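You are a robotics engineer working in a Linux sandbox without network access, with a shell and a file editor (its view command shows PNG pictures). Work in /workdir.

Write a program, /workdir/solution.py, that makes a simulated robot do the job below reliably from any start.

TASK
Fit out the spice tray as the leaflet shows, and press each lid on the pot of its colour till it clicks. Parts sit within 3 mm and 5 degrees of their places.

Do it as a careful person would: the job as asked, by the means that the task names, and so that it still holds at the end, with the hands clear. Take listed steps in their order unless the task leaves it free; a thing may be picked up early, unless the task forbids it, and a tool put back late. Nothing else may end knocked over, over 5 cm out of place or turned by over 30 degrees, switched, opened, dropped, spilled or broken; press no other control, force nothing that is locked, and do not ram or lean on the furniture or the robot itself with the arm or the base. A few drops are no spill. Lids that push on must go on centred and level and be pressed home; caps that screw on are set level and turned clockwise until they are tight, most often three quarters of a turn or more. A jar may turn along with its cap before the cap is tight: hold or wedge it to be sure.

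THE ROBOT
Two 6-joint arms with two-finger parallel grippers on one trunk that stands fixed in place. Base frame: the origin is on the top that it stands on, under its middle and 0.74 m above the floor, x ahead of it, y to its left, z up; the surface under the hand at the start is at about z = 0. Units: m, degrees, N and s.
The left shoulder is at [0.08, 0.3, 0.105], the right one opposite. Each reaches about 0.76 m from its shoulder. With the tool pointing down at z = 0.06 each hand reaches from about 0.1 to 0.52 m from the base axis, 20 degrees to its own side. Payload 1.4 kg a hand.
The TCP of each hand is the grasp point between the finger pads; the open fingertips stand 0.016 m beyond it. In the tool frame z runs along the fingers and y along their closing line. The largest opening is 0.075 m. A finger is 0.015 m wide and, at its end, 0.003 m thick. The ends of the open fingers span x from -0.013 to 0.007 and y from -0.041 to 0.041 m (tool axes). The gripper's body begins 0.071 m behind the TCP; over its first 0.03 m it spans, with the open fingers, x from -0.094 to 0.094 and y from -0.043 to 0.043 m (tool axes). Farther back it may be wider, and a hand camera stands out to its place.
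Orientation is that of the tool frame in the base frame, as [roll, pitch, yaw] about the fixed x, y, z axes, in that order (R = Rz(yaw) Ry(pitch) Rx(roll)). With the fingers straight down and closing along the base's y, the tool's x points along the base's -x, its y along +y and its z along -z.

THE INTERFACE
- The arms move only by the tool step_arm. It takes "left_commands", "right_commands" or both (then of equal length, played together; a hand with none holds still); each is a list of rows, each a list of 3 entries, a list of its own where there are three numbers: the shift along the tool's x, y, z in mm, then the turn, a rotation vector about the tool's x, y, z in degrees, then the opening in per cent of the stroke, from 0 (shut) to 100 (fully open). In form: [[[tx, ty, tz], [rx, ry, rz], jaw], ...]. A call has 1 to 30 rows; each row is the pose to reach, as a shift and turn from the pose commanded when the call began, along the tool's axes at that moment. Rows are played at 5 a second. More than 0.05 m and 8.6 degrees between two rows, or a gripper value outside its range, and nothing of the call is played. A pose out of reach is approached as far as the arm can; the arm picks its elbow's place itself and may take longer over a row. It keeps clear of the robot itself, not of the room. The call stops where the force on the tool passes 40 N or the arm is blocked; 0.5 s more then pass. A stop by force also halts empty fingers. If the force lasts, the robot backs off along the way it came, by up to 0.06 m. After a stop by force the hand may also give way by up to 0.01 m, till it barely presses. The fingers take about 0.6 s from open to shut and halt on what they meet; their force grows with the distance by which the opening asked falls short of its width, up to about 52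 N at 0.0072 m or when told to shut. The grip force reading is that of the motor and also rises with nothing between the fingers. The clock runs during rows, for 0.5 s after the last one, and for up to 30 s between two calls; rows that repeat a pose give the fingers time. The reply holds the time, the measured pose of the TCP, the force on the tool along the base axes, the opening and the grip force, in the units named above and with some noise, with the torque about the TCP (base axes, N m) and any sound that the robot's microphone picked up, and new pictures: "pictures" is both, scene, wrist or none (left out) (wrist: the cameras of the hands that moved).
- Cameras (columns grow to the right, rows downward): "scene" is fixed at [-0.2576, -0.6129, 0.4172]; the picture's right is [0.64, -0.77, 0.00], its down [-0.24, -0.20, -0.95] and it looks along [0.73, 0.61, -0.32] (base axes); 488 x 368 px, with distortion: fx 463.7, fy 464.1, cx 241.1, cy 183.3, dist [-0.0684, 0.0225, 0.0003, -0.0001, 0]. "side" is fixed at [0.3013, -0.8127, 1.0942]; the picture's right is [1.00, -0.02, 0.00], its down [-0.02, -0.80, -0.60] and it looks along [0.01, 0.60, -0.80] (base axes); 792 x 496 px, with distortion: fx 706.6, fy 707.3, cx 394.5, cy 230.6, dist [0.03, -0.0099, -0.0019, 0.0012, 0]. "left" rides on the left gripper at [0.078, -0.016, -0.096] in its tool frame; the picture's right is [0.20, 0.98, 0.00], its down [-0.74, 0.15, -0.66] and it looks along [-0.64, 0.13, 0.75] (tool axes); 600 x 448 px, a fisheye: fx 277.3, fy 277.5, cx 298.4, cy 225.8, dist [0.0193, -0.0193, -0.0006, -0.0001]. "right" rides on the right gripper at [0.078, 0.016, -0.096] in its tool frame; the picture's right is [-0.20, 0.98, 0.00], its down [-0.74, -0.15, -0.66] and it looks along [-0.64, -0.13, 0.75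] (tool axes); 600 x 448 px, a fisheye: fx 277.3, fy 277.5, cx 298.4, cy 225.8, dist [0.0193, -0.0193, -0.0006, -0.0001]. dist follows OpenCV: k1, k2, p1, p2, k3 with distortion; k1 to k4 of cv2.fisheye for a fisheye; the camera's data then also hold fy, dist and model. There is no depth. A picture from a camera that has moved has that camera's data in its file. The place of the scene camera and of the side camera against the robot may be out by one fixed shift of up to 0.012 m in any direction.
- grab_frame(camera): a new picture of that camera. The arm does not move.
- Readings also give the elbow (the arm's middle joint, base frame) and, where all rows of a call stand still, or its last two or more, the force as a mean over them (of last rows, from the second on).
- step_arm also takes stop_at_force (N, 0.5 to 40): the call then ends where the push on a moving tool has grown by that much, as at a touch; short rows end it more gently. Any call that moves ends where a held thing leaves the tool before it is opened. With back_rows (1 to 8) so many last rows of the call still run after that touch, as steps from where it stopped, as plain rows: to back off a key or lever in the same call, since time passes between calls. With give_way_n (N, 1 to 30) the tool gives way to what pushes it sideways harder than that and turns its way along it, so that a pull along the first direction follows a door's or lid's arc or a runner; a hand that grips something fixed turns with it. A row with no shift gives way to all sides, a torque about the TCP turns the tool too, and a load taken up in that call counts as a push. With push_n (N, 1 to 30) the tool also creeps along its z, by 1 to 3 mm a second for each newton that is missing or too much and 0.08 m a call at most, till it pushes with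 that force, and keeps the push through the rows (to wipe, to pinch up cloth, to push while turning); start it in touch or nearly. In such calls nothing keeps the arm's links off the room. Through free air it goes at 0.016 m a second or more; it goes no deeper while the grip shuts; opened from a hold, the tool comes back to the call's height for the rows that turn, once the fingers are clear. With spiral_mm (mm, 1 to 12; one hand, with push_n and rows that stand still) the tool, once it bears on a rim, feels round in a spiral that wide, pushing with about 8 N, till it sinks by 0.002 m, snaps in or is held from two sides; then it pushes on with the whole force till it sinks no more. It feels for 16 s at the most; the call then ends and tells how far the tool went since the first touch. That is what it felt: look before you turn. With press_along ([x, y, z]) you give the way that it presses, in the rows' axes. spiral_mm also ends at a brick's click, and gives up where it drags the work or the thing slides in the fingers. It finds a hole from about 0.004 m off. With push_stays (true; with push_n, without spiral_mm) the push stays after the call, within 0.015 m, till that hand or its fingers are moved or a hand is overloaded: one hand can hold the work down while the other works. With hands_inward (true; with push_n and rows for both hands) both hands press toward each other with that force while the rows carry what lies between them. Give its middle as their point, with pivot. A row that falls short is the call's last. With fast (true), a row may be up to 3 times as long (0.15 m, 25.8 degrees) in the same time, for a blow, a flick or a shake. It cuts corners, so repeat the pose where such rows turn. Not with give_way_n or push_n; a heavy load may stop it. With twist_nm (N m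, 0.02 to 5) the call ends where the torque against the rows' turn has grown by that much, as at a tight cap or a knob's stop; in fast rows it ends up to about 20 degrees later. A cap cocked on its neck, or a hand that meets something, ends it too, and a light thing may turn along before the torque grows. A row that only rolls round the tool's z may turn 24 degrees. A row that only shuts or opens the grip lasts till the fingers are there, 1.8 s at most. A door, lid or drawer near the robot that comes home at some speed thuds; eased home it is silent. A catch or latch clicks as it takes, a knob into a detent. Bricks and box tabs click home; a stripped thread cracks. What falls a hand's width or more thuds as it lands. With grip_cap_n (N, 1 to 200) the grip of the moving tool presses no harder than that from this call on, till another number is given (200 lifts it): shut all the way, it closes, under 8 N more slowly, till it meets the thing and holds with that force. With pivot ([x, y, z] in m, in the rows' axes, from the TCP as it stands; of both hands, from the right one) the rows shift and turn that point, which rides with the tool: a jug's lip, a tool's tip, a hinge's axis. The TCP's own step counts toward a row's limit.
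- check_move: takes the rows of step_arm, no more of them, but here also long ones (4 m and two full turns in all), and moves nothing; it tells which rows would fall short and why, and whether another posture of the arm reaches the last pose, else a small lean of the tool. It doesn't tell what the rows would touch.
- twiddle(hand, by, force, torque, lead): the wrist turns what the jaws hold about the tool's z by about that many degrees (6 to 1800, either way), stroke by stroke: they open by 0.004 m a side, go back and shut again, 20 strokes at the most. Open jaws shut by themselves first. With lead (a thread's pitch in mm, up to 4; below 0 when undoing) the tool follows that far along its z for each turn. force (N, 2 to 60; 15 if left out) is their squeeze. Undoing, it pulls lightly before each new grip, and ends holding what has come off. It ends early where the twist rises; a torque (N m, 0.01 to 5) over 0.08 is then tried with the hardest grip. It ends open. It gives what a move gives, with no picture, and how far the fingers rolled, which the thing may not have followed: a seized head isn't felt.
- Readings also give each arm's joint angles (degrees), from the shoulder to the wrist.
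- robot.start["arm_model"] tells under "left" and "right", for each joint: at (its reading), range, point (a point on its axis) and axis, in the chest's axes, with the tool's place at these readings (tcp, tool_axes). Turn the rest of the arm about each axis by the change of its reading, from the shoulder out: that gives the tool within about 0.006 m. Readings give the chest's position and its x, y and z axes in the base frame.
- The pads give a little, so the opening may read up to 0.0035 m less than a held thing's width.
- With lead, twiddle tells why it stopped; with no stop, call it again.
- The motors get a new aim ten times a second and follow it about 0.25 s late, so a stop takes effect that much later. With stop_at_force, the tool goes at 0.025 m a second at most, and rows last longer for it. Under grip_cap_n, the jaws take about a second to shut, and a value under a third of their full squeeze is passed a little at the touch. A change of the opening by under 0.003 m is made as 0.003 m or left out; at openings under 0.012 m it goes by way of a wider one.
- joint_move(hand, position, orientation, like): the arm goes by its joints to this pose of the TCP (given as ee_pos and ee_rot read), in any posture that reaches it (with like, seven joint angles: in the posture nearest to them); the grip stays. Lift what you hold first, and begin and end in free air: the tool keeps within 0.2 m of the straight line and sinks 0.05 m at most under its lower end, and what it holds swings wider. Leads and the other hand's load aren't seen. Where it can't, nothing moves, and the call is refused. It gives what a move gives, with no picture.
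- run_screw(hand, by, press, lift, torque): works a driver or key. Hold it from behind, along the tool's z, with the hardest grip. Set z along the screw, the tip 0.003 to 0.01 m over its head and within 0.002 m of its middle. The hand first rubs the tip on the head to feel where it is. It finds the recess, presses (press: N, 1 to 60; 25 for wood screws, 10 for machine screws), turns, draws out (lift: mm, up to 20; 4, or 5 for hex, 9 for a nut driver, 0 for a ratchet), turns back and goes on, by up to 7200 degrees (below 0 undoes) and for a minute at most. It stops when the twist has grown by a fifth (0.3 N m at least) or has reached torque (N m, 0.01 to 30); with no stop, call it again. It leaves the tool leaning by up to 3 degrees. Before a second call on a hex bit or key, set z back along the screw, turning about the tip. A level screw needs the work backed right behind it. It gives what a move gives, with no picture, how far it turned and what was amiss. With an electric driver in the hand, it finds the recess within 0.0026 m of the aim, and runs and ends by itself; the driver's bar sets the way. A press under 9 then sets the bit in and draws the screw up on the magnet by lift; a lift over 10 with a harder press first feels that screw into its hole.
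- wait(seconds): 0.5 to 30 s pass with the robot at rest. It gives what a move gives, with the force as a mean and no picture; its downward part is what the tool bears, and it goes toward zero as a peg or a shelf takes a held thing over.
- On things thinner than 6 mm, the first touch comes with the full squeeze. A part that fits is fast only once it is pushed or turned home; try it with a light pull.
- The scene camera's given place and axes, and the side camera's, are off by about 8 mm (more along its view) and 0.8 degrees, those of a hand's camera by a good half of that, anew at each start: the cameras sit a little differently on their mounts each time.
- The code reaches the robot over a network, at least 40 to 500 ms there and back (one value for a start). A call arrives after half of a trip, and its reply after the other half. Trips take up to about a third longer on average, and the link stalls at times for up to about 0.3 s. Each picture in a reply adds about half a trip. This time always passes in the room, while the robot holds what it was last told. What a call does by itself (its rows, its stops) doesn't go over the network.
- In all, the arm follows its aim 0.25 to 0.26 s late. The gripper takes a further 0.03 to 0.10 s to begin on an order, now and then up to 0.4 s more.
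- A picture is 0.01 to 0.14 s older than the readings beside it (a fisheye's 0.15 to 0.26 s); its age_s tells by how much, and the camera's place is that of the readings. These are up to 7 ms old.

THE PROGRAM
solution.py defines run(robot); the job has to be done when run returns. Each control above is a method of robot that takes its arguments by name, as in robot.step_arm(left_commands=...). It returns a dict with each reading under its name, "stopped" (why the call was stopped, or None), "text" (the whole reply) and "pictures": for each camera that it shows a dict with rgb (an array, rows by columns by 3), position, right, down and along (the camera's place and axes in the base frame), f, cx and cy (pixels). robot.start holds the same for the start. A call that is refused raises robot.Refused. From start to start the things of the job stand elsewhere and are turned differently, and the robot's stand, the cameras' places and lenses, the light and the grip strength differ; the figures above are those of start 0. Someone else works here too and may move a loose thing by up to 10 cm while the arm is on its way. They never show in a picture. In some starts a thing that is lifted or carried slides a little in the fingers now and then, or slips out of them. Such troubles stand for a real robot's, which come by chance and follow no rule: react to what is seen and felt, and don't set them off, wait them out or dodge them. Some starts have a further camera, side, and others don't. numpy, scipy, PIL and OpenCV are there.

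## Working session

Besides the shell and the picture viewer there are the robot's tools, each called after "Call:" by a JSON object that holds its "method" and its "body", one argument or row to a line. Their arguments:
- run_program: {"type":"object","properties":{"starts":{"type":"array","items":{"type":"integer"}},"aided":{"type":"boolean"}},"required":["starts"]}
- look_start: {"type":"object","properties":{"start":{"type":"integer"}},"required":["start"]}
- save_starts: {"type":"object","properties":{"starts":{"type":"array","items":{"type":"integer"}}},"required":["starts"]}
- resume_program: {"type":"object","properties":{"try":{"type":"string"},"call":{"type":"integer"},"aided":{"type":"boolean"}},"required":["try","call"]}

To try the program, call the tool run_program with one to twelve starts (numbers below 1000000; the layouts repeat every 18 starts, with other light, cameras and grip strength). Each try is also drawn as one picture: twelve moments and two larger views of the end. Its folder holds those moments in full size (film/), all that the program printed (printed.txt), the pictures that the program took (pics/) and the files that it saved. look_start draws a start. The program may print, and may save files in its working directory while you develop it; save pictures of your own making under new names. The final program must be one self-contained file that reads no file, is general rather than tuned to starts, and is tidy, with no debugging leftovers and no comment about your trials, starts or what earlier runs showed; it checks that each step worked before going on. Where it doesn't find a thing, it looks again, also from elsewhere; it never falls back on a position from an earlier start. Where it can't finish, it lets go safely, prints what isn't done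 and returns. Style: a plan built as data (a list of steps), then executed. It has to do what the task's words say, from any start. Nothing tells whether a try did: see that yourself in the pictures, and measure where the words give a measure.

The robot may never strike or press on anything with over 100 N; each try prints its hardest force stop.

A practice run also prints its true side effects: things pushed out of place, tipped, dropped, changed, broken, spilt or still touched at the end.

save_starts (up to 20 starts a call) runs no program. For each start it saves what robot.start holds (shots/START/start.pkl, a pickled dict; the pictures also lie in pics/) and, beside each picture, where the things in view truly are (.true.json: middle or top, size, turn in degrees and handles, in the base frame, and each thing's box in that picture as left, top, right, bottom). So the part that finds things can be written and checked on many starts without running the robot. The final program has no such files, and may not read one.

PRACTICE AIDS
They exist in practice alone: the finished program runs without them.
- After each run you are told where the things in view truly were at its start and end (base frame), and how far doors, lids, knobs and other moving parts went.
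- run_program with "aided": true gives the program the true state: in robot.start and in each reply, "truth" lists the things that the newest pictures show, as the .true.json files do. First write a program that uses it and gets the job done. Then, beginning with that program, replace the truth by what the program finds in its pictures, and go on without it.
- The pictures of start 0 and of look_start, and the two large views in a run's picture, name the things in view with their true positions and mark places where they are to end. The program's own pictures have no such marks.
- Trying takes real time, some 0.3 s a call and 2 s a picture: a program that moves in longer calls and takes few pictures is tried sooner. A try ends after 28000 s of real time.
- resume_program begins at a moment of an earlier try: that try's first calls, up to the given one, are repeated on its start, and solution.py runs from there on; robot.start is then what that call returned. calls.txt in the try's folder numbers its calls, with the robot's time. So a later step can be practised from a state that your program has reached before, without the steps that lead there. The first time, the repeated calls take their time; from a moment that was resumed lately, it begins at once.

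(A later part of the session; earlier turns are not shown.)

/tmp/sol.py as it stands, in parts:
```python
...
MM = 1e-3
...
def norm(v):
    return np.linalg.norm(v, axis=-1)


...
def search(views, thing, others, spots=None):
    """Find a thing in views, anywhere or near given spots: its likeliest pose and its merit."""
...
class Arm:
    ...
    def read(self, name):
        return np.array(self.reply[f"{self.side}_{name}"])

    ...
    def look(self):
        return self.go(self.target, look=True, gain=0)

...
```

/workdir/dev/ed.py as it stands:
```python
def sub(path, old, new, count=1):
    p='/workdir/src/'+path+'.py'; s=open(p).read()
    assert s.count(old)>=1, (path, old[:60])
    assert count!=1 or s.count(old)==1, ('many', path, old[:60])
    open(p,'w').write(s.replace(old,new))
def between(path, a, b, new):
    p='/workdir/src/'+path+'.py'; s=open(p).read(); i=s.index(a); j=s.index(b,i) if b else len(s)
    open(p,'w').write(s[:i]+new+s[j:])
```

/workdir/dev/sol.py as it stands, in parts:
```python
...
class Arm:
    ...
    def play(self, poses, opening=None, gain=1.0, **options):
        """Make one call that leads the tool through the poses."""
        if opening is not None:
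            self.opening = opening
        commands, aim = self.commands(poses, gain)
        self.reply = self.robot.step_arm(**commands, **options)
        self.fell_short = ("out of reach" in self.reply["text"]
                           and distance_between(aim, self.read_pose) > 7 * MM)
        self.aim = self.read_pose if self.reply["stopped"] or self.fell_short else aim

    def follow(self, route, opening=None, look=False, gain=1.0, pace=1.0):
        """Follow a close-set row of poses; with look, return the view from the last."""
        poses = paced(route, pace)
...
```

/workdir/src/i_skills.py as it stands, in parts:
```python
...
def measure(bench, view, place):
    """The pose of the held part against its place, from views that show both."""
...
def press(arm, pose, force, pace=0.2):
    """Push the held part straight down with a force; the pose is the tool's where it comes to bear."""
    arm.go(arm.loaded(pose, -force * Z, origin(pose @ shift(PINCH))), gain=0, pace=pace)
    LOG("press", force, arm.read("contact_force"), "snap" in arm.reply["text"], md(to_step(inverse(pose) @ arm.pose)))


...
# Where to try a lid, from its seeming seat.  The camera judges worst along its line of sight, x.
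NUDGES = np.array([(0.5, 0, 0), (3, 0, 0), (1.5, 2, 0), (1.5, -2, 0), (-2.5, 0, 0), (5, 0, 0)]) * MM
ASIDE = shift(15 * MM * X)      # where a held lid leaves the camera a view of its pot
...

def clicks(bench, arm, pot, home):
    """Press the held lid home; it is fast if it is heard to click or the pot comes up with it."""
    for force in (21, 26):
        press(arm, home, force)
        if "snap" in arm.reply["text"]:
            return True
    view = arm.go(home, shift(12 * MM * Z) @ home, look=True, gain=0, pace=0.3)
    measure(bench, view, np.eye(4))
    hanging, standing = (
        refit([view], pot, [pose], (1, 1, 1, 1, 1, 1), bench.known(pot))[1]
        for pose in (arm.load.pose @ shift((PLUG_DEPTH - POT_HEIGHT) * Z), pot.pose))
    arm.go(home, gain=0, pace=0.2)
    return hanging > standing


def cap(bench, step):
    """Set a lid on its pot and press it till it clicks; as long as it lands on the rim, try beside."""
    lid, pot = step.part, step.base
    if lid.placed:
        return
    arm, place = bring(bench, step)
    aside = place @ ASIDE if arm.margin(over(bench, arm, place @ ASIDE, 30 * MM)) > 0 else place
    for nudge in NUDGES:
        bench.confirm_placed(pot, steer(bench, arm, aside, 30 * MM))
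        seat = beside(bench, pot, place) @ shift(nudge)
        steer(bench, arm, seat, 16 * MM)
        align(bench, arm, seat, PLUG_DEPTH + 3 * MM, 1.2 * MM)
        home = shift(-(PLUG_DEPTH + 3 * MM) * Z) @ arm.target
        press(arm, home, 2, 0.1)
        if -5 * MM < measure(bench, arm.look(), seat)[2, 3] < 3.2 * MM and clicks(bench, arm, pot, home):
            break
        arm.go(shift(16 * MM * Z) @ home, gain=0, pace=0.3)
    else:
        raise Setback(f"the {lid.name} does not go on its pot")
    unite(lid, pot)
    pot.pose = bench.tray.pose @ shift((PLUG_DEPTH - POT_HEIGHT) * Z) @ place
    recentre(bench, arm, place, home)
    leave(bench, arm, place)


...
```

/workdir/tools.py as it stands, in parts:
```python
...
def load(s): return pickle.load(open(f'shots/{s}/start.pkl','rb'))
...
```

```bash
cd /workdir && cat src/b_shapes.py src/c_vision.py
```

```text
# ---------------------------------------------------------------- solids
# Solids are given in mm.  Each tells where rays hit it, where its edges and faces lie
# and how far points are from it.

def spaced(low, high, step):
    """The middles of equal pieces of a range, each about a step long."""
    count = max(1, round((high - low) / step))
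    return low + (np.arange(count) + 0.5) * (high - low) / count


class Block:
    def __init__(self, material, *ranges):
        self.material = material
        self.low, self.high = np.sort(ranges).T * MM

    def hit(self, eye, rays):
        """The depth at which each ray enters, and through which kind of face."""
        ends = np.array([self.low - eye, self.high - eye])[:, None] / (rays + 1e-12)
        near, far = ends.min(0), ends.max(0)
        depth = near.max(-1)
        return np.where((depth > 0) & (depth < far.min(-1)), depth, FAR), near.argmax(-1)

    def edges(self, eye, step):
        """Points on the edges, with the edges' directions."""
        for axis in range(3):
            values = list(zip(self.low, self.high))
            values[axis] = spaced(*values[axis], step)
            points = np.stack(grid(*values), -1)
            yield points, np.eye(3)[axis] + 0 * points

    def faces(self, step):
        """Points on the faces, with normals as long as the areas that they stand for."""
        size = self.high - self.low
        for axis in range(3):
            for level, sign in ((self.low[axis], -1), (self.high[axis], 1)):
                values = [spaced(low, high, step) for low, high in zip(self.low, self.high)]
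                values[axis] = [level]
                points = np.stack(grid(*values), -1)
                area = size.prod() / size[axis] / len(points)
                yield points, sign * area * np.eye(3)[axis] + 0 * points

    def distance(self, points):
        beyond = np.maximum(self.low - points, points - self.high)
        return norm(np.maximum(beyond, 0)) + np.minimum(beyond.max(-1), 0)


class Tube:
    """An upright cylinder, maybe hollow.  A blunt upper edge shows only as an outline."""

    def __init__(self, material, radii, heights, blunt=False):
        self.material, self.blunt = material, blunt
        self.inner, self.outer = np.array(radii) * MM
        self.bottom, self.top = np.array(heights) * MM

    def hit(self, eye, rays):
        def crossings(radius):
            square = dot(rays[:, :2], rays[:, :2]) + 1e-12
            middle = -rays[:, :2] @ eye[:2] / square
            gap = middle ** 2 - (eye[:2] @ eye[:2] - radius ** 2) / square
            half = np.sqrt(abs(gap)) * np.sign(gap)
            return middle - half, middle + half

        caps = (np.array([[self.bottom], [self.top]]) - eye[2]) / (rays[:, 2] + 1e-12)
        wall_in, wall_out = crossings(self.outer)
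        bore_in, bore_out = crossings(self.inner)
        depth = np.maximum(caps.min(0), wall_in)
        in_bore = (bore_in < depth) & (depth < bore_out)
        face = np.where(in_bore, 1, np.where(wall_in < depth, 2, 0))
        depth = np.where(in_bore, bore_out, depth)
        return np.where((depth > 0) & (depth < np.minimum(caps.max(0), wall_out)), depth, FAR), face

    @staticmethod
    def circle(radius, step):
        angles = spaced(0, 2 * np.pi, min(step / radius, 0.8))
        return np.stack([np.cos(angles), np.sin(angles), 0 * angles], -1)

    def edges(self, eye, step):
        for radius in filter(None, (self.inner, self.outer)):
            spokes = self.circle(radius, step)
            shown = spokes[spokes @ eye < radius] if self.blunt else spokes
            yield radius * spokes + self.bottom * Z, np.cross(Z, spokes)
            yield radius * shown + self.top * Z, np.cross(Z, shown)
        if norm(eye[:2]) > self.outer:
            aside = np.arccos(self.outer / norm(eye[:2]))
            angles, heights = grid(heading(eye) + np.array([-aside, aside]),
                                   spaced(self.bottom, self.top, step))
            points = np.stack([self.outer * np.cos(angles), self.outer * np.sin(angles), heights], -1)
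            yield points, Z + 0 * points

    def faces(self, step):
        spokes = self.circle(self.outer, step)
        heights = spaced(self.bottom, self.top, step)
        area = 2 * np.pi * self.outer * (self.top - self.bottom) / len(spokes) / len(heights)
        for height in heights:
            yield self.outer * spokes + height * Z, area * spokes
        radii = spaced(self.inner, self.outer, step)
        for radius in radii:
            spokes = self.circle(radius, step)
            area = 2 * np.pi * radius * (self.outer - self.inner) / len(spokes) / len(radii)
            for height, sign in ((self.bottom, -1), (self.top, 1)):
                yield radius * spokes + height * Z, sign * area * Z + 0 * spokes

    def distance(self, points):
        beyond = np.stack([norm(points[..., :2]) - self.outer,
                           np.maximum(self.bottom - points[..., 2], points[..., 2] - self.top)], -1)
        return norm(np.maximum(beyond, 0)) + np.minimum(beyond.max(-1), 0)


class Thing:
    """A rigid thing.  Its frame lies in the middle of its underside, with z up.

    The solids show it as it is; the hull is a plainer form without hollows.
    """

    def __init__(self, kind, colour, solids, hull, step):
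        self.kind, self.colour, self.solids, self.hull = kind, colour, solids, hull
        self.round = isinstance(hull[0], Tube)
        self.name = f"{colour} {kind}" if colour in COLOURS else kind
        self.step = step * MM
        self.pose, self.merit = None, 0.0
        self.placed = kind == "tray"    # whether it is the tray or has its place in it
        self.dropped = False            # whether it has fallen, and so may lie in or on the tray
        self.base = None        # the pot on which a lid is fast
        self.tried = []         # the tool's poses in attempts to take it, and the cost of a repeat
        self.skin = []
        for solid in hull:
            points, normals = map(np.concatenate, zip(*solid.faces(2.5 * self.step)))
            bare = self.distance(points + 0.2 * MM * unit(normals)) > 0
            self.skin.append((solid.material, points[bare], normals[bare]))
        self.corners = np.concatenate([points for solid in hull
                                       for points, _ in solid.edges(Z, 2.5 * self.step)])
        self.middle = (self.corners.min(0) + self.corners.max(0)) / 2
        self.radius = norm(self.corners - self.middle).max()

    @property
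    def centre(self):
        return origin(self.pose @ shift(self.middle))

    def distance(self, points):
        return np.min([solid.distance(points) for solid in self.hull], 0)

    def lowest(self, poses):
        return carry(poses, self.corners)[..., 2].min(-1)

    def rested(self, poses, level):
        """The poses, raised or lowered till the thing rests on a level."""
        return shift(Z * (level - self.lowest(poses))[..., None]) @ poses

    def cast(self, eye, rays):
        """For rays in the thing's frame: the depth, the material and the kind of face met."""
        depths, faces = map(np.array, zip(*(solid.hit(eye, rays) for solid in self.solids)))
        first, each = depths.argmin(0), np.arange(len(rays))
        materials = np.array([MATERIALS.index(solid.material) for solid in self.solids])
        met = depths[first, each] < FAR
        return depths[first, each], np.where(met, materials[first], 0), faces[first, each] * met


# ---------------------------------------------------------------- the parts

FAR = 9.0
COLOURS = ("green", "yellow", "red", "black", "orange", "blue")
MATERIALS = ("unknown", "wood", "hollow", "tray", "any wood", "paper", "board", "hand") + COLOURS
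BOARD_TOP = 18 * MM
TRAY_FLOOR = 8 * MM
TRAY_TOP = 36 * MM
CELL_PITCH = 56 * MM
POT_HEIGHT = 42 * MM
PLUG_DEPTH = 5 * MM     # how far a closed lid reaches into its pot


def make_tray():
    solids = [Block("tray", (-86, 86), (-58, 58), (1, 8.3))]
    hull = [Block("any wood", (-82, 82), (-54, 54), (0, 36))]
    for s in (-1, 1):
        hull += [Block("tray", (-91, 91), (s * 54, s * 63), (0, 36)),
                 Block("tray", (s * 82, s * 91), (-54, 54), (0, 36))]
        solids += [Block("tray", (-91, 91), (s * 58, s * 63), (1, 36)),
                   Block("tray", (s * 86, s * 91), (-58, 58), (1, 36))]
        solids += [Block("tray", span, (s * 54, s * 58), (8, 36))
                   for span in ((-86, -30.3), (-25.7, 25.7), (30.3, 86))]
        solids += [Block("tray", (s * 82, s * 86), span, (8, 36))
                   for span in ((-54, -2.3), (2.3, 54))]
    return Thing("tray", "tray", solids, hull, 5)


def make_divider(kind):
    if kind == "long divider":
        half, whole, notched = 85.5, (0, 14), (14, 28)
        spans = ((-half, -30.3), (-25.7, 25.7), (30.3, half))
    else:
        half, whole, notched = 57.5, (14, 28), (0, 14)
        spans = ((-half, -2.3), (2.3, half))
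    solids = [Block("wood", (-half, half), (-2, 2), whole)]
    solids += [Block("wood", span, (-2, 2), notched) for span in spans]
    return Thing(kind, "wood", solids, [Block("wood", (-half, half), (-2, 2), (0, 28))], 2.5)


def make_pot(colour):
    rim = Tube("wood", (17.65, 21.8), (35, 42))
    solids = [rim, Tube(colour, (17.8, 21.8), (0.8, 35)), Tube(colour, (0, 17.8), (0.8, 2)),
              Tube("hollow", (17.64, 17.8), (2, 41.99)), Tube("hollow", (0, 17.8), (2, 4))]
    hull = [rim, Tube(colour, (0, 21.8), (0, 35)), Tube("hollow", (0, 17.65), (35, 42))]
    return Thing("pot", colour, solids, hull, 2.5)


def make_lid(colour):
    solids = [Tube("wood", (0, 17.3), (0, 6)), Tube(colour, (0, 22.1), (6, 9.6), blunt=True),
              Tube(colour, (0, 7.2), (9.6, 22.4), blunt=True)]
    return Thing("lid", colour, solids, solids, 2)


def unite(lid, pot):
    """Let a lid that is fast on its pot be seen as one thing with it."""
    lid.placed, lid.base = True, pot
    lid.solids = lid.solids[1:] + [Tube("wood", (0, 21.8), (-2, 6)), Tube(pot.colour, (0, 21.8), (-36, -2))]


def make_board(depth):
    slab = [Block("board", (-depth / 2, depth / 2), (-121, 121), (0, 18))]
    return Thing("board", "board", slab, slab, 8)


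def make_leaflet():
    sheet, with_stand = ([Block("paper", (-210, 210), (back, 3), (0, 300))] for back in (-3, -36))
    return Thing("leaflet", "paper", sheet, with_stand, 12)


def make_box():
    """The open wooden box beside the boards; its frame lies in its corner nearest to the trunk."""
    blocks = [Block("any wood", (0, 240), (-360, 0), (0, 90)),
              Block("any wood", (228, 300), (-360, 0), (90, 330))]
    return Thing("box", "any wood", blocks, blocks, 12)


def make_post(position, height):
    """The foot of an arm or of the trunk, with a column up to a height in mm."""
    column = [Tube("hand", (0, 55), (0, 100)), Tube("hand", (0, 30), (100, height))]
    post = Thing("post", "hand", column, column, 10)
    post.pose = shift(position)
    return post


def make_plate(position):
    """The plate on which an arm stands."""
    slab = [Block("hand", (-42, 42), (-106, 106), (0, 10))]
    plate = Thing("plate", "hand", slab, slab, 10)
    plate.pose = shift(position)
    return plate


# ---------------------------------------------------------------- pictures

IMAGE_RADIUS = 282      # pixels: the part of a fisheye's picture that is of use


class View:
    """A picture of a hand's camera, with the state of the arm when it was taken."""

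    def __init__(self, arm, picture):
        self.arm, self.joints, self.width = arm, arm.joints, arm.width
        self.correction = np.eye(4)
        self.focal = np.array([picture["f"], picture["fy"]])
        self.centre = np.array([picture["cx"], picture["cy"]])
        self.lens = np.r_[picture["dist"][::-1], 1]
        self.image = cv2.GaussianBlur(picture["rgb"].astype(np.float32), (0, 0), 0.6)
        self.image *= arm.balance
        self.masks = {held: self.open_to(held) for held in (False, True)}
        self.likeness = classify(self.image, self.masks[False])

    @property
    def tool(self):
        return self.arm.chain.forward(self.joints + self.arm.offsets)

    @property
    def pose(self):
        return self.correction @ self.tool @ self.arm.mount

    def project(self, points):
        """The pixels of points that are given in the camera's frame."""
        aside = np.hypot(points[..., 0], points[..., 1]) + 1e-12
        angle = np.arctan2(aside, points[..., 2])
        bent = angle * np.polyval(self.lens, np.minimum(angle, 1.3) ** 2)
        return points[..., :2] * (bent / aside)[..., None] * self.focal + self.centre

    def rays(self, pixels):
        """The directions of pixels in the camera's frame."""
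        offset = (pixels - self.centre) / self.focal
        angle = bent = norm(offset)[..., None]
        for _ in range(5):
            angle = bent / np.polyval(self.lens, np.minimum(angle, 1.3) ** 2)
        return np.concatenate([unit(offset) * np.sin(angle), np.cos(angle)], -1)

    def cover(self, mask, points, grow=0):
        """Clear the patch of a mask that points in the camera's frame span."""
        if len(points):
            outline = cv2.convexHull(self.project(points).round().astype(np.int32))
            cv2.fillConvexPoly(mask, outline, 0)
            cv2.polylines(mask, [outline], True, 0, 1 + 2 * grow)

    def open_to(self, held=False):
        """1 where the hand does not hide the room (or a thing that it holds), else 0."""
        mask = np.zeros(self.image.shape[:2], np.float32)
        cv2.circle(mask, tuple(self.centre.round().astype(int)), IMAGE_RADIUS, 1, -1)
        mask[[0, -1]] = mask[:, [0, -1]] = 0
        for part in hand_screens(self.width, held):
            self.cover(mask, carry(inverse(self.arm.mount), part), 2)
        return mask


def sample(image, pixels):
    """An image's values at pixels, with bytes taken as shares of 255; 0 outside it."""
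    flat = pixels.reshape(-1, pixels.shape[-2], 2).astype(np.float32)
    values = cv2.remap(image, flat[..., 0], flat[..., 1], cv2.INTER_LINEAR)
    full = np.float32(255 if image.dtype == np.uint8 else 1)
    return values.reshape(pixels.shape[:-1] + image.shape[2:]) / full


# How each material looks.  Glow grows with saturation and brightness; tint is saturation
# without the noise of dark pixels; shade is brightness, without highlights, against that around.
LOOKS = {
    "wood": dict(hue=(29, 48), saturation=(0.28, 0.58), brightness=(0.27, 9)),
    "hollow": dict(hue=(28.5, 42), saturation=(0.44, 9), brightness=(-1, 0.38)),
    "tray": dict(hue=(16, 28.5), saturation=(0.42, 9), glow=(-1, 0.96)),
    "any wood": dict(hue=(-15, 58), saturation=(0.28, 9)),
    "paper": dict(saturation=(-1, 0.17), brightness=(0.5, 9)),
    "board": dict(saturation=(-1, 0.25), greenness=(-1, 0.11), brightness=(0.17, 0.47)),
    "green": dict(hue=(105, 150), saturation=(0.31, 9)),
    "yellow": dict(hue=(39, 58), saturation=(0.52, 9), glow=(0.85, 9)),
    "red": dict(hue=(-15, 12), saturation=(0.3, 9)),
    "black": dict(tint=(-1, 0.15), shade=(-1, 0.64)),
    "orange": dict(hue=(12, 30), saturation=(0.4, 9), glow=(0.92, 9)),
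    "blue": dict(hue=(200, 240), saturation=(0.3, 9))}
SOFTNESS = dict(hue=5, saturation=0.1, brightness=0.12, glow=0.12, tint=0.08, shade=0.25,
                greenness=0.08)


def classify(image, mask):
    """For each material, how much each pixel looks like it, from 0 to 255."""
    hue, saturation, value = cv2.split(cv2.cvtColor(image / 255, cv2.COLOR_RGB2HSV))
    around = cv2.blur(value * mask, (141, 141)) / (cv2.blur(mask, (141, 141)) + 1e-6)
    traits = dict(hue=(hue + 60) % 360 - 60, saturation=saturation, brightness=value,
                  glow=saturation + 0.6 * value, tint=saturation * value / (value + 0.05),
                  greenness=image @ np.float32([-0.5, 1, -0.5]) / (255 * value + 1),
                  shade=cv2.morphologyEx(value, cv2.MORPH_OPEN, np.ones((5, 5))) / (around + 1e-6))
    return {material: cv2.convertScaleAbs(np.prod([
        np.clip(0.5 + np.minimum(traits[name] - low, high - traits[name]) / SOFTNESS[name], 0, 1)
        for name, (low, high) in look.items()], 0), alpha=255) for material, look in LOOKS.items()}


# ---------------------------------------------------------------- fitting models to pictures

# How far to seek edges in the rounds of a fit, in pixels: from a rough guess, and from a good one.
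CLOSE_SPANS = ((12, 7, 4, 3, 2, 2), (3, 3, 3, 2, 2))


def pixel_normals(view, local, points, tangents):
    """The pixels of edge points, and the directions across the edges there."""
    pixels = view.project(carry(local, points))
    ahead = unit(view.project(carry(local, points + 0.1 * MM * tangents)) - pixels)
    return pixels, ahead[:, ::-1] * [1, -1]


def hidden(view, rays, depths, others, motion):
    """Which points (rays in the camera's frame, and depths) lie behind other things.

    The things in the tray are taken along by a motion.
    """
    behind = np.zeros(len(rays), bool)
    for other in others:
        camera = inverse(motion @ other.pose if other.placed else other.pose) @ view.pose
        towards, turned = other.middle - origin(camera), rotate(camera, rays)
        near = norm(np.cross(turned, towards)) < other.radius
        if near.any():
            behind[near] |= other.cast(origin(camera), turned[near])[0] < depths[near] - MM
    return behind


def visible_edges(view, thing, pose, others):
    """Points on the edges that a view shows clearly, their directions and the two materials."""
    local = inverse(view.pose) @ pose
    eye = origin(inverse(local))
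    points, tangents = map(np.concatenate, zip(*(
        edge for solid in thing.solids for edge in solid.edges(eye, thing.step))))
    pixels, across = pixel_normals(view, local, points, tangents)
    probes = view.rays(pixels + np.array([-1.5, -0.04, 0.04, 1.5])[:, None, None] * across)
    depth, material, face = (values.reshape(4, -1) for values in
                             thing.cast(eye, probes.reshape(-1, 3) @ local[:3, :3]))
    sharp = thing.colour != "wood"      # a divider's edges are rounded: only its outline is clear
    surface, distance = 3 * material + face * sharp, norm(points - eye)
    keep = ((abs(depth[1:3].min(0) - distance) < 2 * MM)
            & ((surface[1] != surface[2]) | sharp & (abs(depth[1] - depth[2]) > 3 * MM))
            & (surface[0] == surface[1]) & (surface[2] == surface[3])
            & (sample(view.masks[thing is view.arm.load], pixels) > 0.9))
    motion = pose @ inverse(thing.pose) if thing.kind == "tray" and thing.pose is not None else np.eye(4)
    keep[keep] = ~hidden(view, probes[1, keep], distance[keep], others, motion)
    return points[keep], tangents[keep], material[1:3, keep]


def seek_edges(view, pixels, across, sides, span):
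    """How far from each pixel its edge lies, and how clear it is.

    Over a wide span the edge is where the expected materials meet, over a narrow one
    where the colour changes most.
    """
    offsets = np.arange(-span - 2, span + 2.1, 0.5)
    lines = pixels[:, None] + offsets[:, None] * across[:, None]
    if span > 3:
        profile = sum(sample(view.likeness[MATERIALS[m]], lines)
                      * (1.0 * (sides[1] == m) - (sides[0] == m))[:, None]
                      for m in set(sides.ravel()) - {0}) + 0 * lines[..., 0]
        strength = sum(np.roll(profile, -k, 1) - np.roll(profile, k, 1) for k in (2, 4)) / 1.5
    else:
        sideways = (across[:, ::-1] * [1, -1])[:, None]
        profile = sum(sample(view.image, lines + k * sideways) for k in (-1, 0, 1)) / 3
        strength = (norm(np.roll(profile, -1, 1) - np.roll(profile, 1, 1))
                    / (norm(profile) + 100) - 0.012) / 0.04
    best = 4 + (strength * np.exp(-0.5 * (offsets / span) ** 2))[:, 4:-4].argmax(1)
    before, peak, after = (strength[np.arange(len(best)), best + k] for k in (-1, 0, 1))
    refined = np.clip((after - before) / np.maximum(2 * peak - before - after, 1e-6), -2, 2)
    return offsets[best] + refined / 4, np.clip(peak, 0, 1)


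def outline_contrast(view, thing, pose, others):
    """How much more a view shows of a thing's colour just inside its outline than just outside."""
    points, tangents, sides = visible_edges(view, thing, pose, others)
    inward = np.diff(1.0 * (sides == MATERIALS.index(thing.colour)), axis=0)[0]
    if not inward.any():
        return 0.0
    pixels, across = pixel_normals(view, inverse(view.pose) @ pose, points, tangents)
    ahead, behind = (sample(view.likeness[thing.colour], pixels + k * across) for k in (2, -2))
    return inward @ (ahead - behind) / abs(inward).sum()


def fit_edges(views, edges_of, pose, anchor, spread, spans):
    """Move a pose till its edges lie on those in the views.

    The spread tells how far the pose may be out along and about the anchor's axes.
    Returns the pose and the share of its edges that the views bear out.
    """
    step, stiffness = np.zeros(6), np.diag(np.array(spread) ** -2.0)
    for span in spans:
        poses = np.array([anchor @ from_step(step + nudge) @ inverse(anchor) @ pose
                          for nudge in 1e-4 * np.eye(7, 6, -1)])
        found = []
        for view in views:
            local = inverse(view.pose) @ poses
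            points, tangents, sides = edges_of(view, poses[0])
            if len(points):
                pixels, across = pixel_normals(view, local[0], points, tangents)
                slopes = dot(view.project(carry(local[1:], points)) - pixels, across).T / 1e-4
                found.append((slopes, *seek_edges(view, pixels, across, sides, span)))
        if sum(len(part[0]) for part in found) < 20:
            return pose, 0.0
        slopes, gaps, clarity = map(np.concatenate, zip(*found))
        change = np.zeros(6)
        for width in span * np.array([1, 0.6, 0.4, 0.3, 0.2, 0.2, 0.2, 0.2]):
            weights = clarity / (1 + ((gaps - slopes @ change) / width) ** 2) / (span / 2) ** 2
            change = np.linalg.solve(slopes.T * weights @ slopes + stiffness,
                                     slopes.T * weights @ gaps - stiffness @ step)
        step += change
    support = np.mean(clarity * (abs(gaps - slopes @ change) < 0.4 * span))
    return anchor @ from_step(step) @ inverse(anchor) @ pose, support


def fit(views, thing, pose, spread, others, spans, axes=np.eye(4)):
    """Fit a thing to views; the spread is in mm and degrees, along and about the given axes."""
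    anchor = frame(axes[:3, :3], origin(pose @ shift(thing.middle)))
    return fit_edges(views, lambda view, now: visible_edges(view, thing, now, others), pose,
                     anchor, np.array(spread) * np.repeat([MM, DEG], 3), spans)


def refit(views, thing, guesses, spread, others, axes=np.eye(4)):
    """Fit a thing to close views from guess after guess, till two fits agree on a good pose."""
    fits = []
    for guess in guesses:
        fits += [fit(views, thing, guess, spread, others, spans, axes) for spans in CLOSE_SPANS]
        fits.sort(key=score_of, reverse=True)
        (best, support), (rival, _) = fits[:2]
        if support > 0.7 and norm(origin(best - rival)) < MM:
            break
    return fits[0]


def scattered(pose, radius):
    """A pose, and a ring of poses round it."""
    return shift(np.r_[[0 * Z], radius * Tube.circle(1, 1)]) @ pose
```

```bash
cd /workdir && cat > /tmp/t3.py <<'E'
import glob,re,numpy as np
rows=[]
for d in sorted(glob.glob('runs/04[2-6]_start*')):
    L=open(d+'/dev.txt').read().splitlines(); cur=None
    for i,l in enumerate(L):
        m=re.search(r'load (\w+) lid (\w) moved \[(.*?)\].*\[([\d. ]+)\]',l)
        if 'grasp miss' in l: cur=dict(run=d[5:],ev=[],n=0,leap=False)
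        if cur is None: continue
        if m:
            v=np.array(m[3].split(),float); s=np.array(m[4].split(),float); cur['col']=m[1]; cur['n']+=1
            big=np.linalg.norm(v[:3])>1.2 or abs(v[4])>2.5
            if cur['n']==1: cur['ev'].append('first %.2f'%s[0])
            elif big: cur['ev'].append('L#%d(%.1f %.1f %.0f° %.2f)'%(cur['n'],v[0],v[2],v[4],s[0])); cur['leap']=True
        if 'col' in cur and 'press 2 ' in l and i+3<len(L) and 'measure' in L[i+3]:
            z=np.array(re.search(r'measure \[(.*?)\]',L[i+3])[1].split(),float); cur['ev'].append('land x%.1f z%.1f'%(z[0],z[2]))
        if 'col' in cur and re.search(r'press 2[16]',l):
            cur['ev'].append('CLICK' if 'True' in l else 'no')
            if 'True' in l: rows.append(cur); cur=None
from collections import Counter
print(len(rows),Counter((r['col'],r['leap']) for r in rows))
for r in rows:
    if r['leap'] and r['run']>'045' or sum('land' in e for e in r['ev'])>1: print(r['run'],r['col'],' '.join(r['ev']))
E
python /tmp/t3.py
cat > /tmp/t4.py <<'E'
import glob,pickle,collections
for d in sorted(glob.glob('runs/046_start*')):
    f=open(d+'/log.pk','rb'); i=0; c=[]
    while True:
        try: n,kw,r=pickle.load(f)
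        except Exception: break
        t=r.get('text','') if isinstance(r,dict) else ''
        c+=[(i,l[7:]) for l in t.splitlines() if l.startswith('heard')]; i+=1
    print(d[5:],c)
E
python /tmp/t4.py
```

```text
227 Counter({('black', True): 28, ('orange', True): 23, ('green', True): 23, ('yellow', False): 22, ('red', True): 19, ('blue', False): 19, ('blue', True): 19, ('red', False): 19, ('yellow', True): 16, ('green', False): 15, ('orange', False): 15, ('black', False): 9})
042_start104 black first 0.86 L#4(-0.2 -0.3 -5° 0.77) land x-2.0 z3.8 land x1.0 z0.5 CLICK
042_start105 black first 0.74 L#2(1.3 -1.3 -0° 0.68) land x-0.1 z6.9 land x3.3 z6.5 land x5.5 z6.8 land x-4.8 z3.4 land x-0.1 z6.4 L#15(0.2 0.1 -9° 0.63) L#17(-0.3 -1.0 8° 0.74) land x-0.0 z7.1 land x-1.1 z3.0 CLICK
042_start108 green first 0.76 land x-0.8 z4.8 land x2.2 z-0.1 L#9(0.6 0.1 -3° 0.61) CLICK
042_start110 black first 0.79 land x-1.2 z-3.3 L#6(3.0 2.2 -4° 0.58) L#7(-3.2 -1.7 2° 0.67) land x4.1 z3.2 land x5.4 z3.7 land x-3.2 z3.4 L#15(0.1 0.4 -3° 0.69) L#16(0.7 -1.2 4° 0.67) land x-0.9 z3.8 L#19(0.2 0.5 -3° 0.61) land x-0.8 z3.7 land x0.6 z0.1 CLICK
043_start111 black first 0.68 land x-1.2 z3.7 land x2.5 z-1.2 CLICK
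043_start113 green first 0.78 L#5(1.1 -0.2 17° 0.51) L#6(-1.7 -0.1 -14° 0.66) L#7(1.7 -0.1 14° 0.57) L#8(-1.1 -0.1 -16° 0.79) land x4.7 z4.3 land x4.7 z4.7 L#11(-0.1 -0.2 -7° 0.60) land x3.7 z6.2 L#17(1.9 -2.2 -1° 0.61) land x-3.2 z3.7 L#19(-0.8 1.1 8° 0.70) land x-0.0 z5.8 land x0.6 z5.7 L#26(-0.8 1.3 1° 0.72) L#29(1.7 -2.1 -6° 0.63) L#31(-0.3 -0.3 -3° 0.72) land x0.8 z3.3 land x2.4 z5.1 land x5.4 z7.8 L#39(0.9 0.0 5° 0.73) L#40(-0.1 -0.5 -7° 0.64) land x-3.7 z3.5 L#42(-0.0 0.5 6° 0.62) L#43(-0.8 -0.2 -8° 0.64) L#44(0.7 -1.4 -4° 0.63) land x0.5 z7.6 L#47(0.6 1.1 10° 0.72) L#49(-0.4 -0.2 -3° 0.57) land x0.7 z3.4 L#51(-2.2 3.3 7° 0.67) L#52(1.5 -2.3 4° 0.59) L#55(0.7 0.8 -4° 0.70) L#56(-1.2 0.8 -3° 0.61) land x0.7 z0.7 L#57(-0.3 -0.7 3° 0.73) CLICK
043_start115 orange first 0.78 L#4(1.8 0.5 -26° 0.69) L#5(-1.8 -1.1 16° 0.64) land x0.5 z3.8 L#9(-0.2 -0.1 9° 0.75) land x4.7 z5.8 land x5.5 z6.0 land x-5.0 z5.5 land x1.3 z1.3 CLICK
043_start118 black first 0.85 L#3(-1.4 1.8 4° 0.61) land x-1.7 z4.8 land x3.1 z-0.1 CLICK
044_start119 green first 0.94 L#3(0.9 -1.4 1° 0.75) land x-0.3 z6.4 land x-0.5 z4.3 land x-1.3 z1.5 CLICK
044_start119 yellow first 0.83 L#2(1.0 -1.0 0° 0.85) land x0.1 z5.3 land x-1.4 z0.8 CLICK
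044_start124 orange first 0.76 land x-1.6 z5.1 land x-0.6 z0.9 CLICK
045_start127 green first 0.77 L#3(0.8 -1.3 1° 0.81) land x-0.5 z0.9 CLICK
045_start127 yellow first 0.91 L#4(0.6 -1.2 -1° 0.83) land x-0.3 z1.5 CLICK
045_start127 red first 0.71 L#5(0.8 -1.5 2° 0.68) land x0.8 z0.4 CLICK
045_start127 black first 0.67 land x1.4 z-1.9 L#6(-2.7 3.1 -0° 0.70) CLICK
045_start127 blue first 0.83 L#3(-0.2 -0.2 -3° 0.89) land x0.1 z0.2 CLICK
045_start128 green first 0.79 L#3(0.7 -1.1 0° 0.73) land x-0.9 z1.6 CLICK
045_start128 red first 0.72 land x-0.2 z0.1 L#6(0.5 -1.2 -2° 0.71) CLICK
045_start128 blue first 0.87 L#2(0.7 -1.0 0° 0.84) land x0.4 z1.0 CLICK
045_start130 green first 0.82 L#3(0.7 -1.2 -1° 0.72) land x-0.3 z1.0 CLICK
045_start137 yellow first 0.87 L#2(1.0 -1.5 -1° 0.79) land x1.0 z1.1 CLICK
045_start137 black first 0.80 L#2(-0.2 0.5 -3° 0.72) L#5(0.0 -1.8 6° 0.56) land x-0.1 z0.7 CLICK
045_start137 orange first 0.86 L#2(0.1 -0.4 -3° 0.73) land x0.2 z1.2 CLICK
045_start137 blue first 0.75 L#2(1.7 -1.0 -8° 0.72) L#4(0.7 -1.1 1° 0.77) land x0.1 z2.7 CLICK
045_start139 green first 0.71 L#4(1.0 -1.3 2° 0.80) land x-0.2 z0.2 CLICK
045_start139 red first 0.88 L#2(1.0 -1.2 1° 0.82) land x-0.2 z2.1 CLICK
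045_start139 black first 0.89 L#4(0.9 -1.1 0° 0.73) land x-0.3 z1.1 CLICK
045_start139 orange first 0.79 L#2(1.2 -1.3 -0° 0.72) land x-2.2 z2.7 CLICK
045_start143 green first 0.76 L#2(0.7 -1.1 -1° 0.63) L#5(-0.2 -0.3 -3° 0.67) land x-0.7 z1.0 CLICK
045_start143 yellow first 0.86 L#2(0.5 -1.3 4° 0.67) L#3(-0.1 1.1 -6° 0.74) land x1.8 z1.8 CLICK
045_start143 red first 0.76 L#2(1.0 -1.5 2° 0.67) land x1.2 z1.2 CLICK
045_start143 black first 0.71 L#2(0.8 -0.9 2° 0.55) land x-1.0 z1.6 CLICK
045_start143 orange first 0.69 L#2(-0.1 1.3 -9° 0.72) land x-0.6 z0.1 CLICK
045_start161 green first 0.65 L#2(0.8 -1.3 1° 0.72) land x-0.7 z1.6 CLICK
045_start161 yellow first 0.88 L#2(0.4 -0.4 -3° 0.70) land x-0.5 z2.1 CLICK
045_start161 black first 0.85 L#6(-0.9 -0.9 1° 0.58) land x-1.6 z1.3 L#7(1.5 -0.2 -0° 0.73) CLICK
045_start161 blue first 0.70 L#4(0.7 -1.2 0° 0.70) land x-1.9 z0.8 CLICK
046_start131 yellow first 0.84 L#2(0.3 -1.2 -0° 0.83) land x0.7 z0.2 CLICK
046_start131 red first 0.72 land x-1.4 z2.0 L#6(1.1 -1.0 -2° 0.62) CLICK
046_start132 black first 0.80 L#4(-0.7 0.3 5° 0.55) land x0.8 z1.4 CLICK
046_start132 orange first 0.81 L#2(0.9 -0.8 0° 0.72) land x-1.4 z1.2 CLICK
046_start132 blue first 0.65 L#2(-0.3 0.4 -4° 0.78) land x-0.3 z1.1 CLICK
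046_start133 green first 0.78 L#4(0.9 -1.6 -2° 0.84) land x-0.7 z1.3 CLICK
046_start133 red first 0.90 L#4(0.9 -1.5 0° 0.80) land x-1.6 z1.5 CLICK
046_start133 orange first 0.86 L#2(0.5 -0.1 -3° 0.81) land x-0.9 z0.5 CLICK
046_start133 blue first 0.77 L#2(1.2 -1.4 1° 0.87) land x0.3 z1.3 CLICK
046_start134 green first 0.87 L#4(0.9 -0.8 1° 0.72) land x0.2 z0.5 CLICK
046_start134 yellow first 0.54 L#2(1.2 -0.9 0° 0.81) land x-0.3 z0.6 CLICK
046_start134 black first 0.90 L#2(0.4 0.1 -4° 0.73) L#4(0.5 -2.0 8° 0.75) land x1.0 z1.9 CLICK
046_start134 orange first 0.83 L#3(0.5 -1.1 -2° 0.85) land x-0.3 z0.8 CLICK
046_start135 yellow first 0.76 L#5(0.7 -1.4 -1° 0.72) land x-1.0 z1.4 CLICK
046_start135 black first 0.80 L#4(0.7 -1.4 -1° 0.57) land x0.5 z0.1 CLICK
046_start135 orange first 0.81 L#4(0.1 -1.0 -3° 0.68) land x-0.4 z2.3 CLICK
046_start135 blue first 0.64 L#4(0.3 -1.1 -5° 0.69) land x-0.1 z1.1 CLICK
046_start136 green first 0.70 L#2(0.7 -1.2 -2° 0.72) land x-0.8 z0.5 CLICK
046_start136 red first 0.87 L#4(0.9 -0.9 2° 0.80) L#5(-0.4 -0.1 -3° 0.82) land x-0.1 z1.0 CLICK
046_start136 black first 0.87 land x-2.5 z5.2 L#6(0.7 -1.2 -2° 0.70) L#8(-1.2 1.4 4° 0.56) land x-0.4 z0.1 CLICK
046_start136 orange first 0.82 L#2(1.0 -0.7 -5° 0.61) land x-0.0 z2.4 CLICK
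046_start136 blue first 0.85 L#4(0.8 -0.9 -0° 0.76) land x-0.9 z1.1 CLICK
046_start147 orange first 0.70 L#2(1.1 -1.7 -1° 0.72) land x-0.5 z1.0 CLICK
046_start165 green first 0.89 L#2(0.8 -0.9 2° 0.94) land x0.0 z0.7 CLICK
046_start165 black first 0.74 land x-1.3 z4.2 land x0.5 z-1.1 L#11(-1.8 1.8 -1° 0.61) CLICK
046_start165 blue first 0.80 L#5(-0.2 -0.1 -5° 0.79) land x-0.4 z0.3 CLICK
046_start131 [(268, 'snap'), (288, 'snap'), (325, 'snap'), (350, 'snap'), (374, 'snap'), (407, 'snap')]
046_start132 [(267, 'snap'), (289, 'snap'), (310, 'snap'), (343, 'snap'), (391, 'snap'), (420, 'snap')]
046_start133 [(269, 'snap'), (289, 'snap'), (315, 'snap'), (361, 'snap'), (389, 'snap'), (435, 'snap')]
046_start134 [(292, 'snap'), (336, 'snap'), (379, 'snap'), (427, 'snap'), (459, 'snap'), (482, 'snap')]
046_start135 [(297, 'snap'), (318, 'snap'), (350, 'snap'), (410, 'snap'), (443, 'snap'), (474, 'snap')]
046_start136 [(256, 'snap'), (288, 'snap'), (328, 'snap'), (364, 'snap'), (401, 'snap'), (427, 'snap')]
046_start147 [(278, 'snap'), (301, 'snap'), (331, 'snap'), (407, 'snap'), (431, 'snap')]
046_start165 [(306, 'snap'), (334, 'snap'), (377, 'snap'), (417, 'snap'), (449, 'snap'), (483, 'snap')]
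```

```bash
cd /workdir && cp -r src src_bak13 && python - <<'E'
import sys; sys.path.insert(0,'dev')
from ed import *
sub('e_arm','''        self.aim = self.read_pose if self.reply["stopped"] or self.fell_short else aim
''','''        self.aim = self.read_pose if self.reply["stopped"] or self.fell_short else aim
        if self.load and "snap" in self.reply["text"]:      # a lid has clicked home
            self.load.placed = True
''')
s=open('src/i_skills.py').read()
a=s.index('def clicks('); b=s.index('def cap(')
s=s[:a]+'''def press_home(arm, home):
    """Press the held lid till it is heard to click: firmly, then harder, and failing that ease off."""
    for force in (21, 26, 0):
        if not arm.load.placed:
            press(arm, home, force)


'''+s[b:]
open('src/i_skills.py','w').write(s)
sub('i_skills','''        if -5 * MM < measure(bench, arm.look(), seat)[2, 3] < 3.2 * MM and clicks(bench, arm, pot, home):
            break
''','''        if -5 * MM < measure(bench, arm.look(), seat)[2, 3] < 3.2 * MM:
            press_home(arm, home)
        if lid.placed:
            break
''')
sub('i_skills','NUDGES = np.array([(0.5, 0, 0), (3, 0, 0),','NUDGES = np.array([(0.9, 0, 0), (3, 0, 0),')
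sub('b_shapes','''    lid.placed, lid.base = True, pot
''','''    lid.base = pot
''')
E
for s in 165 134 135 132; do echo == $s; grep -n -B14 -A10 "SETBACK the green\|SETBACK the hand\|SETBACK the right" runs/046_start$s/dev.txt | cut -c1-150; done
```

```text
== 165
262-[253 t594] measure [ 0.7  -0.04 31.83 -0.24 -0.2   0.17] F [ 0.3 -0.5 -0.2]
263-[259 t603] tray tray r moved [-0.6  0.3  0.2  0.1  0.   0.1] z 0.7 tilt 0.2 [0.81]
264-[259 t603] placed blue pot r moved [-0.5 -1.   0.   0.   0.   0. ] z 8.6 tilt 0.2 [0.9]
265-[259 t603] MISS blue pot [-0.64 -0.9   0.  ] [-0.5  0.2 -0.1]
266-[259 t603] checkpoint s12
267-[263 t618] find green lid [333. 309.  29.] tilt 2 [0.52]
268-[265 t0] plan green lid ('left', np.float64(2.5))
269-[266 t625] confirm green lid l moved [ 3.   2.5 -3.6 -0.3  1.1  0.1] z 14.4 tilt 3.3 [0.6  0.55]
270-[267 t627] confirm green lid l moved [ 0.5 -0.3 -0.7 -0.3  0.4  0.2] z 13.7 tilt 3.7 [0.57 0.51]
271-[269 t631] grasp miss [ 0.74 -0.01  2.39 -0.02  0.29 -0.12] width 0.0145 56.7
272-[270 t632] load green lid l moved [ 2.   0.1 -2.   0.  -2.6 -0. ] z 45.4 tilt 1.9 [0.76 0.76]
273-[270 t632] put inf
274-[270 t632] aside 0.05215819204850429 [160.   0.   0.] 0.0
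275-[271 t638] load green lid l moved [-0.  -0.1  0.  -0.   0.   0. ] z 33.0 tilt 0.5 [0.87 0.87]
276:[275 t644] SETBACK the green lid is not held as it has to be
277-[283 t665] find green lid [160.   3.  15.] tilt 2 [0.62]
278-[286 t0] plan green lid ('left', np.float64(2.4))
279-[287 t676] confirm green lid l moved [ 2.  -7.  -1.5  1.3  0.1 -0.4] z 2.6 tilt 1.3 [0.74 0.64]
280-[288 t678] confirm green lid l moved [-0.3 -0.4 -0.2  0.5 -0.3 -0.1] z 2.4 tilt 0.8 [0.71 0.61]
281-[291 t682] grasp miss [ 1.19 -0.    0.51 -0.   -0.09 -0.01] width 0.0143 57.1
282-[292 t684] load green lid l moved [ 0.  0.  0. -0.  0.  0.] z 32.5 tilt 0.9 [0.89 0.95]
283-[292 t684] put 1.6248309522421822
284-[294 t690] tray tray l moved [-0.5  0.4 -0.5 -0.1 -0.2 -0.2] z 0.1 tilt 0.2 [0.9]
285-[294 t690] load green lid l moved [ 0.8  0.  -0.9  0.   1.7 -0. ] z 89.5 tilt 1.5 [0.94 0.94]
286-[294 t690] measure [-0.98  0.77 44.08 -0.02  1.6   0.06] F [-1.2  0.8 -0.8]
== 134
287-[242 t444] load blue pot r moved [-0.  0. -0.  0.  0. -0.] z 40.8 tilt 0.4 [0.59 0.61]
288-[242 t444] measure [ 0.89 -0.3  32.52 -0.07 -0.05 -0.01] F [0.7 0.3 0.5]
289-[250 t454] tray tray r moved [ 0.8 -1.  -0.1  0.  -0.1 -0.2] z 0.2 tilt 0.3 [0.88]
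290-[250 t454] placed blue pot r moved [0.7 1.3 0.  0.  0.  0. ] z 8.1 tilt 0.4 [0.9]
291-[250 t454] MISS blue pot [0.51 1.32 0.  ] [ 0.3  0.7 -1.1]
292-[250 t454] checkpoint s12
293-[253 t0] plan green lid ('left', np.float64(2.7))
294-[254 t463] confirm green lid l moved [-0.3  0.4 -1.5  2.6  1.8 -0.2] z 16.9 tilt 5.9 [0.6  0.55]
295-[255 t465] confirm green lid l moved [-0.5  0.   0.4 -0.5 -0.2  0. ] z 17.3 tilt 5.8 [0.64 0.53]
296-[257 t468] grasp miss [0.09 0.01 0.27 0.02 0.08 0.13] width 0.0144 50.1
297-[258 t470] load green lid l moved [-0.6  0.  -0.1  0.  -3.9 -0. ] z 50.2 tilt 2.5 [0.86 0.86]
298-[258 t470] put inf
299-[258 t470] aside 0.062156727094055245 [160.   0.   0.] 0.0
300-[259 t474] load green lid l moved [ 0. -0. -0. -0. -0.  0.] z 38.4 tilt 0.4 [0.84 0.84]
301:[263 t479] SETBACK the green lid is not held as it has to be
302-[271 t498] find green lid [160.   2.  14.] tilt 2 [0.66]
303-[273 t0] plan green lid ('right', np.float64(2.5))
304-[274 t502] confirm green lid r moved [ 0.7 -0.2 -1.1  0.2 -0.4  0.1] z 2.0 tilt 1.1 [0.76 0.67]
305-[275 t503] confirm green lid r moved [ 0.2  0.3 -0.6  0.5  0.2 -0.1] z 1.4 tilt 0.9 [0.74 0.64]
306-[278 t507] grasp miss [-1.25  0.    0.81  0.01 -0.14  0.04] width 0.0144 50.6
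307-[279 t508] load green lid r moved [-0.9  0.   0.7 -0.  -0.9  0. ] z 32.5 tilt 0.7 [0.87 0.87]
308-[279 t508] put 2.274329351919418
309-[281 t512] tray tray r moved [ 2.4  0.2  1.  -0.2  0.1  0.2] z 1.2 tilt 0.1 [0.89]
310-[281 t512] load green lid r moved [ 0. -0. -0.  0.  0. -0.] z 85.0 tilt 0.8 [0.62 0.76]
311-[281 t512] measure [-2.13 -0.23 38.74  0.48 -0.46 -0.23] F [-1.4 -1.9 -1.2]
== 135
365-[349 t841] load red lid l moved [ 0. -0. -0.  0.  0. -0.] z 46.8 tilt 1.9 [0.6  0.68]
366-[349 t841] measure [-0.17  0.07  0.94 -0.18 -2.03 -0.26] F [0.4 0.3 2.4]
367-[350 t847] press 21 [ 0.4 -0.1 20.7] True [1.29 0.17 3.02 0.38 0.07 0.12]
368-[351 t850] press 2 [-2.3  1.3 -1. ] False [ 1.18 -0.12  0.7   0.21 -0.14  0.22]
369-[352 t851] tray tray l moved [-0.   0.1 -0.1  0.   0.   0.1] z 0.7 tilt 0.1 [0.65]
370-[352 t851] placed red lid l moved [-0.2  0.3  0.   0.   0.   0. ] z 45.9 tilt 0.2 [1.04]
371-[352 t851] MISS red lid [-0.36  0.99  0.  ] [-0.2  0.1 -0.2]
372-[355 t860] checkpoint s15
373-[358 t870] find black lid [220. 230.  20.] tilt 62 [0.63]
374-[359 t0] veto left 10.02465555870246
375-[359 t0] plan black lid None
376-[361 t0] detour black lid ('left', np.float64(8.5), 0.014, 0.03)
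377-[362 t877] confirm black lid l moved [ 2.   0.8  0.3 -1.8  0.9 -2.2] z 15.4 tilt 61.3 [0.81 0.48]
378-[363 t878] confirm black lid l moved [ 0.2  0.3 -0.1 -2.   0.4 -2.4] z 15.2 tilt 61.1 [0.79 0.44]
379:[364 t880] SETBACK the hand does not get to the black lid
380-[368 t885] plan black lid None
381-[369 t0] veto left 14.761827903833467
382-[372 t0] detour black lid ('right', np.float64(15.1), 0.044, 0.06)
383-[374 t898] confirm black lid r moved [-3.2  2.1  2.   4.8  1.5  5.4] z 17.0 tilt 59.4 [0.87 0.59]
384-[375 t900] confirm black lid r moved [ 0.7 -1.3  2.6 -0.7  3.3  2.3] z 19.0 tilt 56.1 [0.64 0.45]
385-[380 t907] grasp miss [-0.92 -0.03  1.03 -0.16  0.24 -0.09] width 0.0422 52.0
386-[382 t910] load black lid r moved [ 1.   0.  -1.5  0.   5.4 -0. ] z 52.4 tilt 60.9 [0.46 0.46]
387-[382 t910] aside 5.041781611600351 [159.03  -5.51   8.56] 30.000000000000004
388-[383 t915] load black lid r moved [ 0. -0. -0. -0.  0.  0.] z 44.7 tilt 29.8 [0.52 0.59]
389-[390 t932] find black lid [162.  -7.  15.] tilt 2 [0.69]
== 132
250-[202 t402] tray tray r moved [ 0.7 -0.6  0.  -0.   0.1 -0.2] z 0.6 tilt 0.3 [0.86]
251-[202 t402] load orange pot r moved [ 0.5  0.  -1.4  0.  -0.4 -0. ] z 41.0 tilt 0.7 [0.51 0.51]
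252-[202 t402] measure [ 0.06  0.38 32.51  0.05 -0.33  0.41] F [ 0.8 -0.6 -0.4]
253-[208 t410] tray tray r moved [-1.  -0.   0.6 -0.1  0.1  0.1] z 1.2 tilt 0.3 [0.88]
254-[208 t410] placed orange pot r moved [-0.7  0.7  0.   0.   0.  -0. ] z 9.2 tilt 0.3 [0.78]
255-[208 t410] MISS orange pot [-0.87  0.49  0.  ] [-1.4 -1.5 -0.2]
256-[208 t410] checkpoint s11
257-[208 t410] plan blue pot None
258-[210 t0] detour blue pot ('right', np.float64(13.6), 0.044, 0.06)
259-[211 t416] confirm blue pot r moved [-2.2  5.5  0.8  1.4 -0.   1.7] z 20.7 tilt 90.5 [0.62 0.49]
260-[212 t418] confirm blue pot r moved [ 0.5  2.1 -0.9 -0.8 -0.   0.7] z 19.6 tilt 89.8 [0.57 0.41]
261-[214 t424] grasp miss [-0.23 -0.04  0.85 -0.25  0.47  0.05] width 0.0426 58.7
262-[215 t425] load blue pot r moved [ 0.  -0.1 -1.7  0.   1.9  0. ] z 50.2 tilt 87.8 [0.65 0.65]
263-[215 t425] aside 8.380181701264826 [271.46 165.    26.78] 23.99999999999997
264:[216 t427] SETBACK the right arm was stopped: stopped in row 4 (right hand): the held thing left the tool; the commanded pose is now the measured 
265-[225 t447] find blue pot [ 409. -453.   22.] tilt 1 [0.57]
266-[227 t0] plan blue pot ('right', np.float64(1.3))
267-[228 t451] confirm blue pot r moved [ 0.5 -1.9 -1.3 -1.2 -0.4  0.2] z -0.2 tilt 1.3 [0.73 0.64]
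268-[229 t453] confirm blue pot r moved [ 0.7 -0.2 -0.8 -0.4  0.1 -0. ] z -1.0 tilt 1.7 [0.71 0.64]
269-[231 t456] grasp miss [-0.23 -0.01 -0.12 -0.05  0.31 -0.25] width 0.0426 58.5
270-[232 t458] load blue pot r moved [-1.4  0.   0.   0.  -0.1 -0. ] z 28.1 tilt 1.8 [0.61 0.61]
271-[232 t458] put 1.968346473755564
272-[233 t463] tray tray r moved [ 2.5 -2.4 -0.4 -0.1 -0.2  0.1] z 0.8 tilt 0.1 [0.77]
273-[233 t463] load blue pot r moved [ 0.3  0.  -0.2  0.   0.2 -0. ] z 49.5 tilt 0.2 [0.65 0.65]
274-[233 t463] measure [-1.74 -1.41 40.6  -0.14 -0.05 -0.13] F [-0.3  0.4 -0.1]
```

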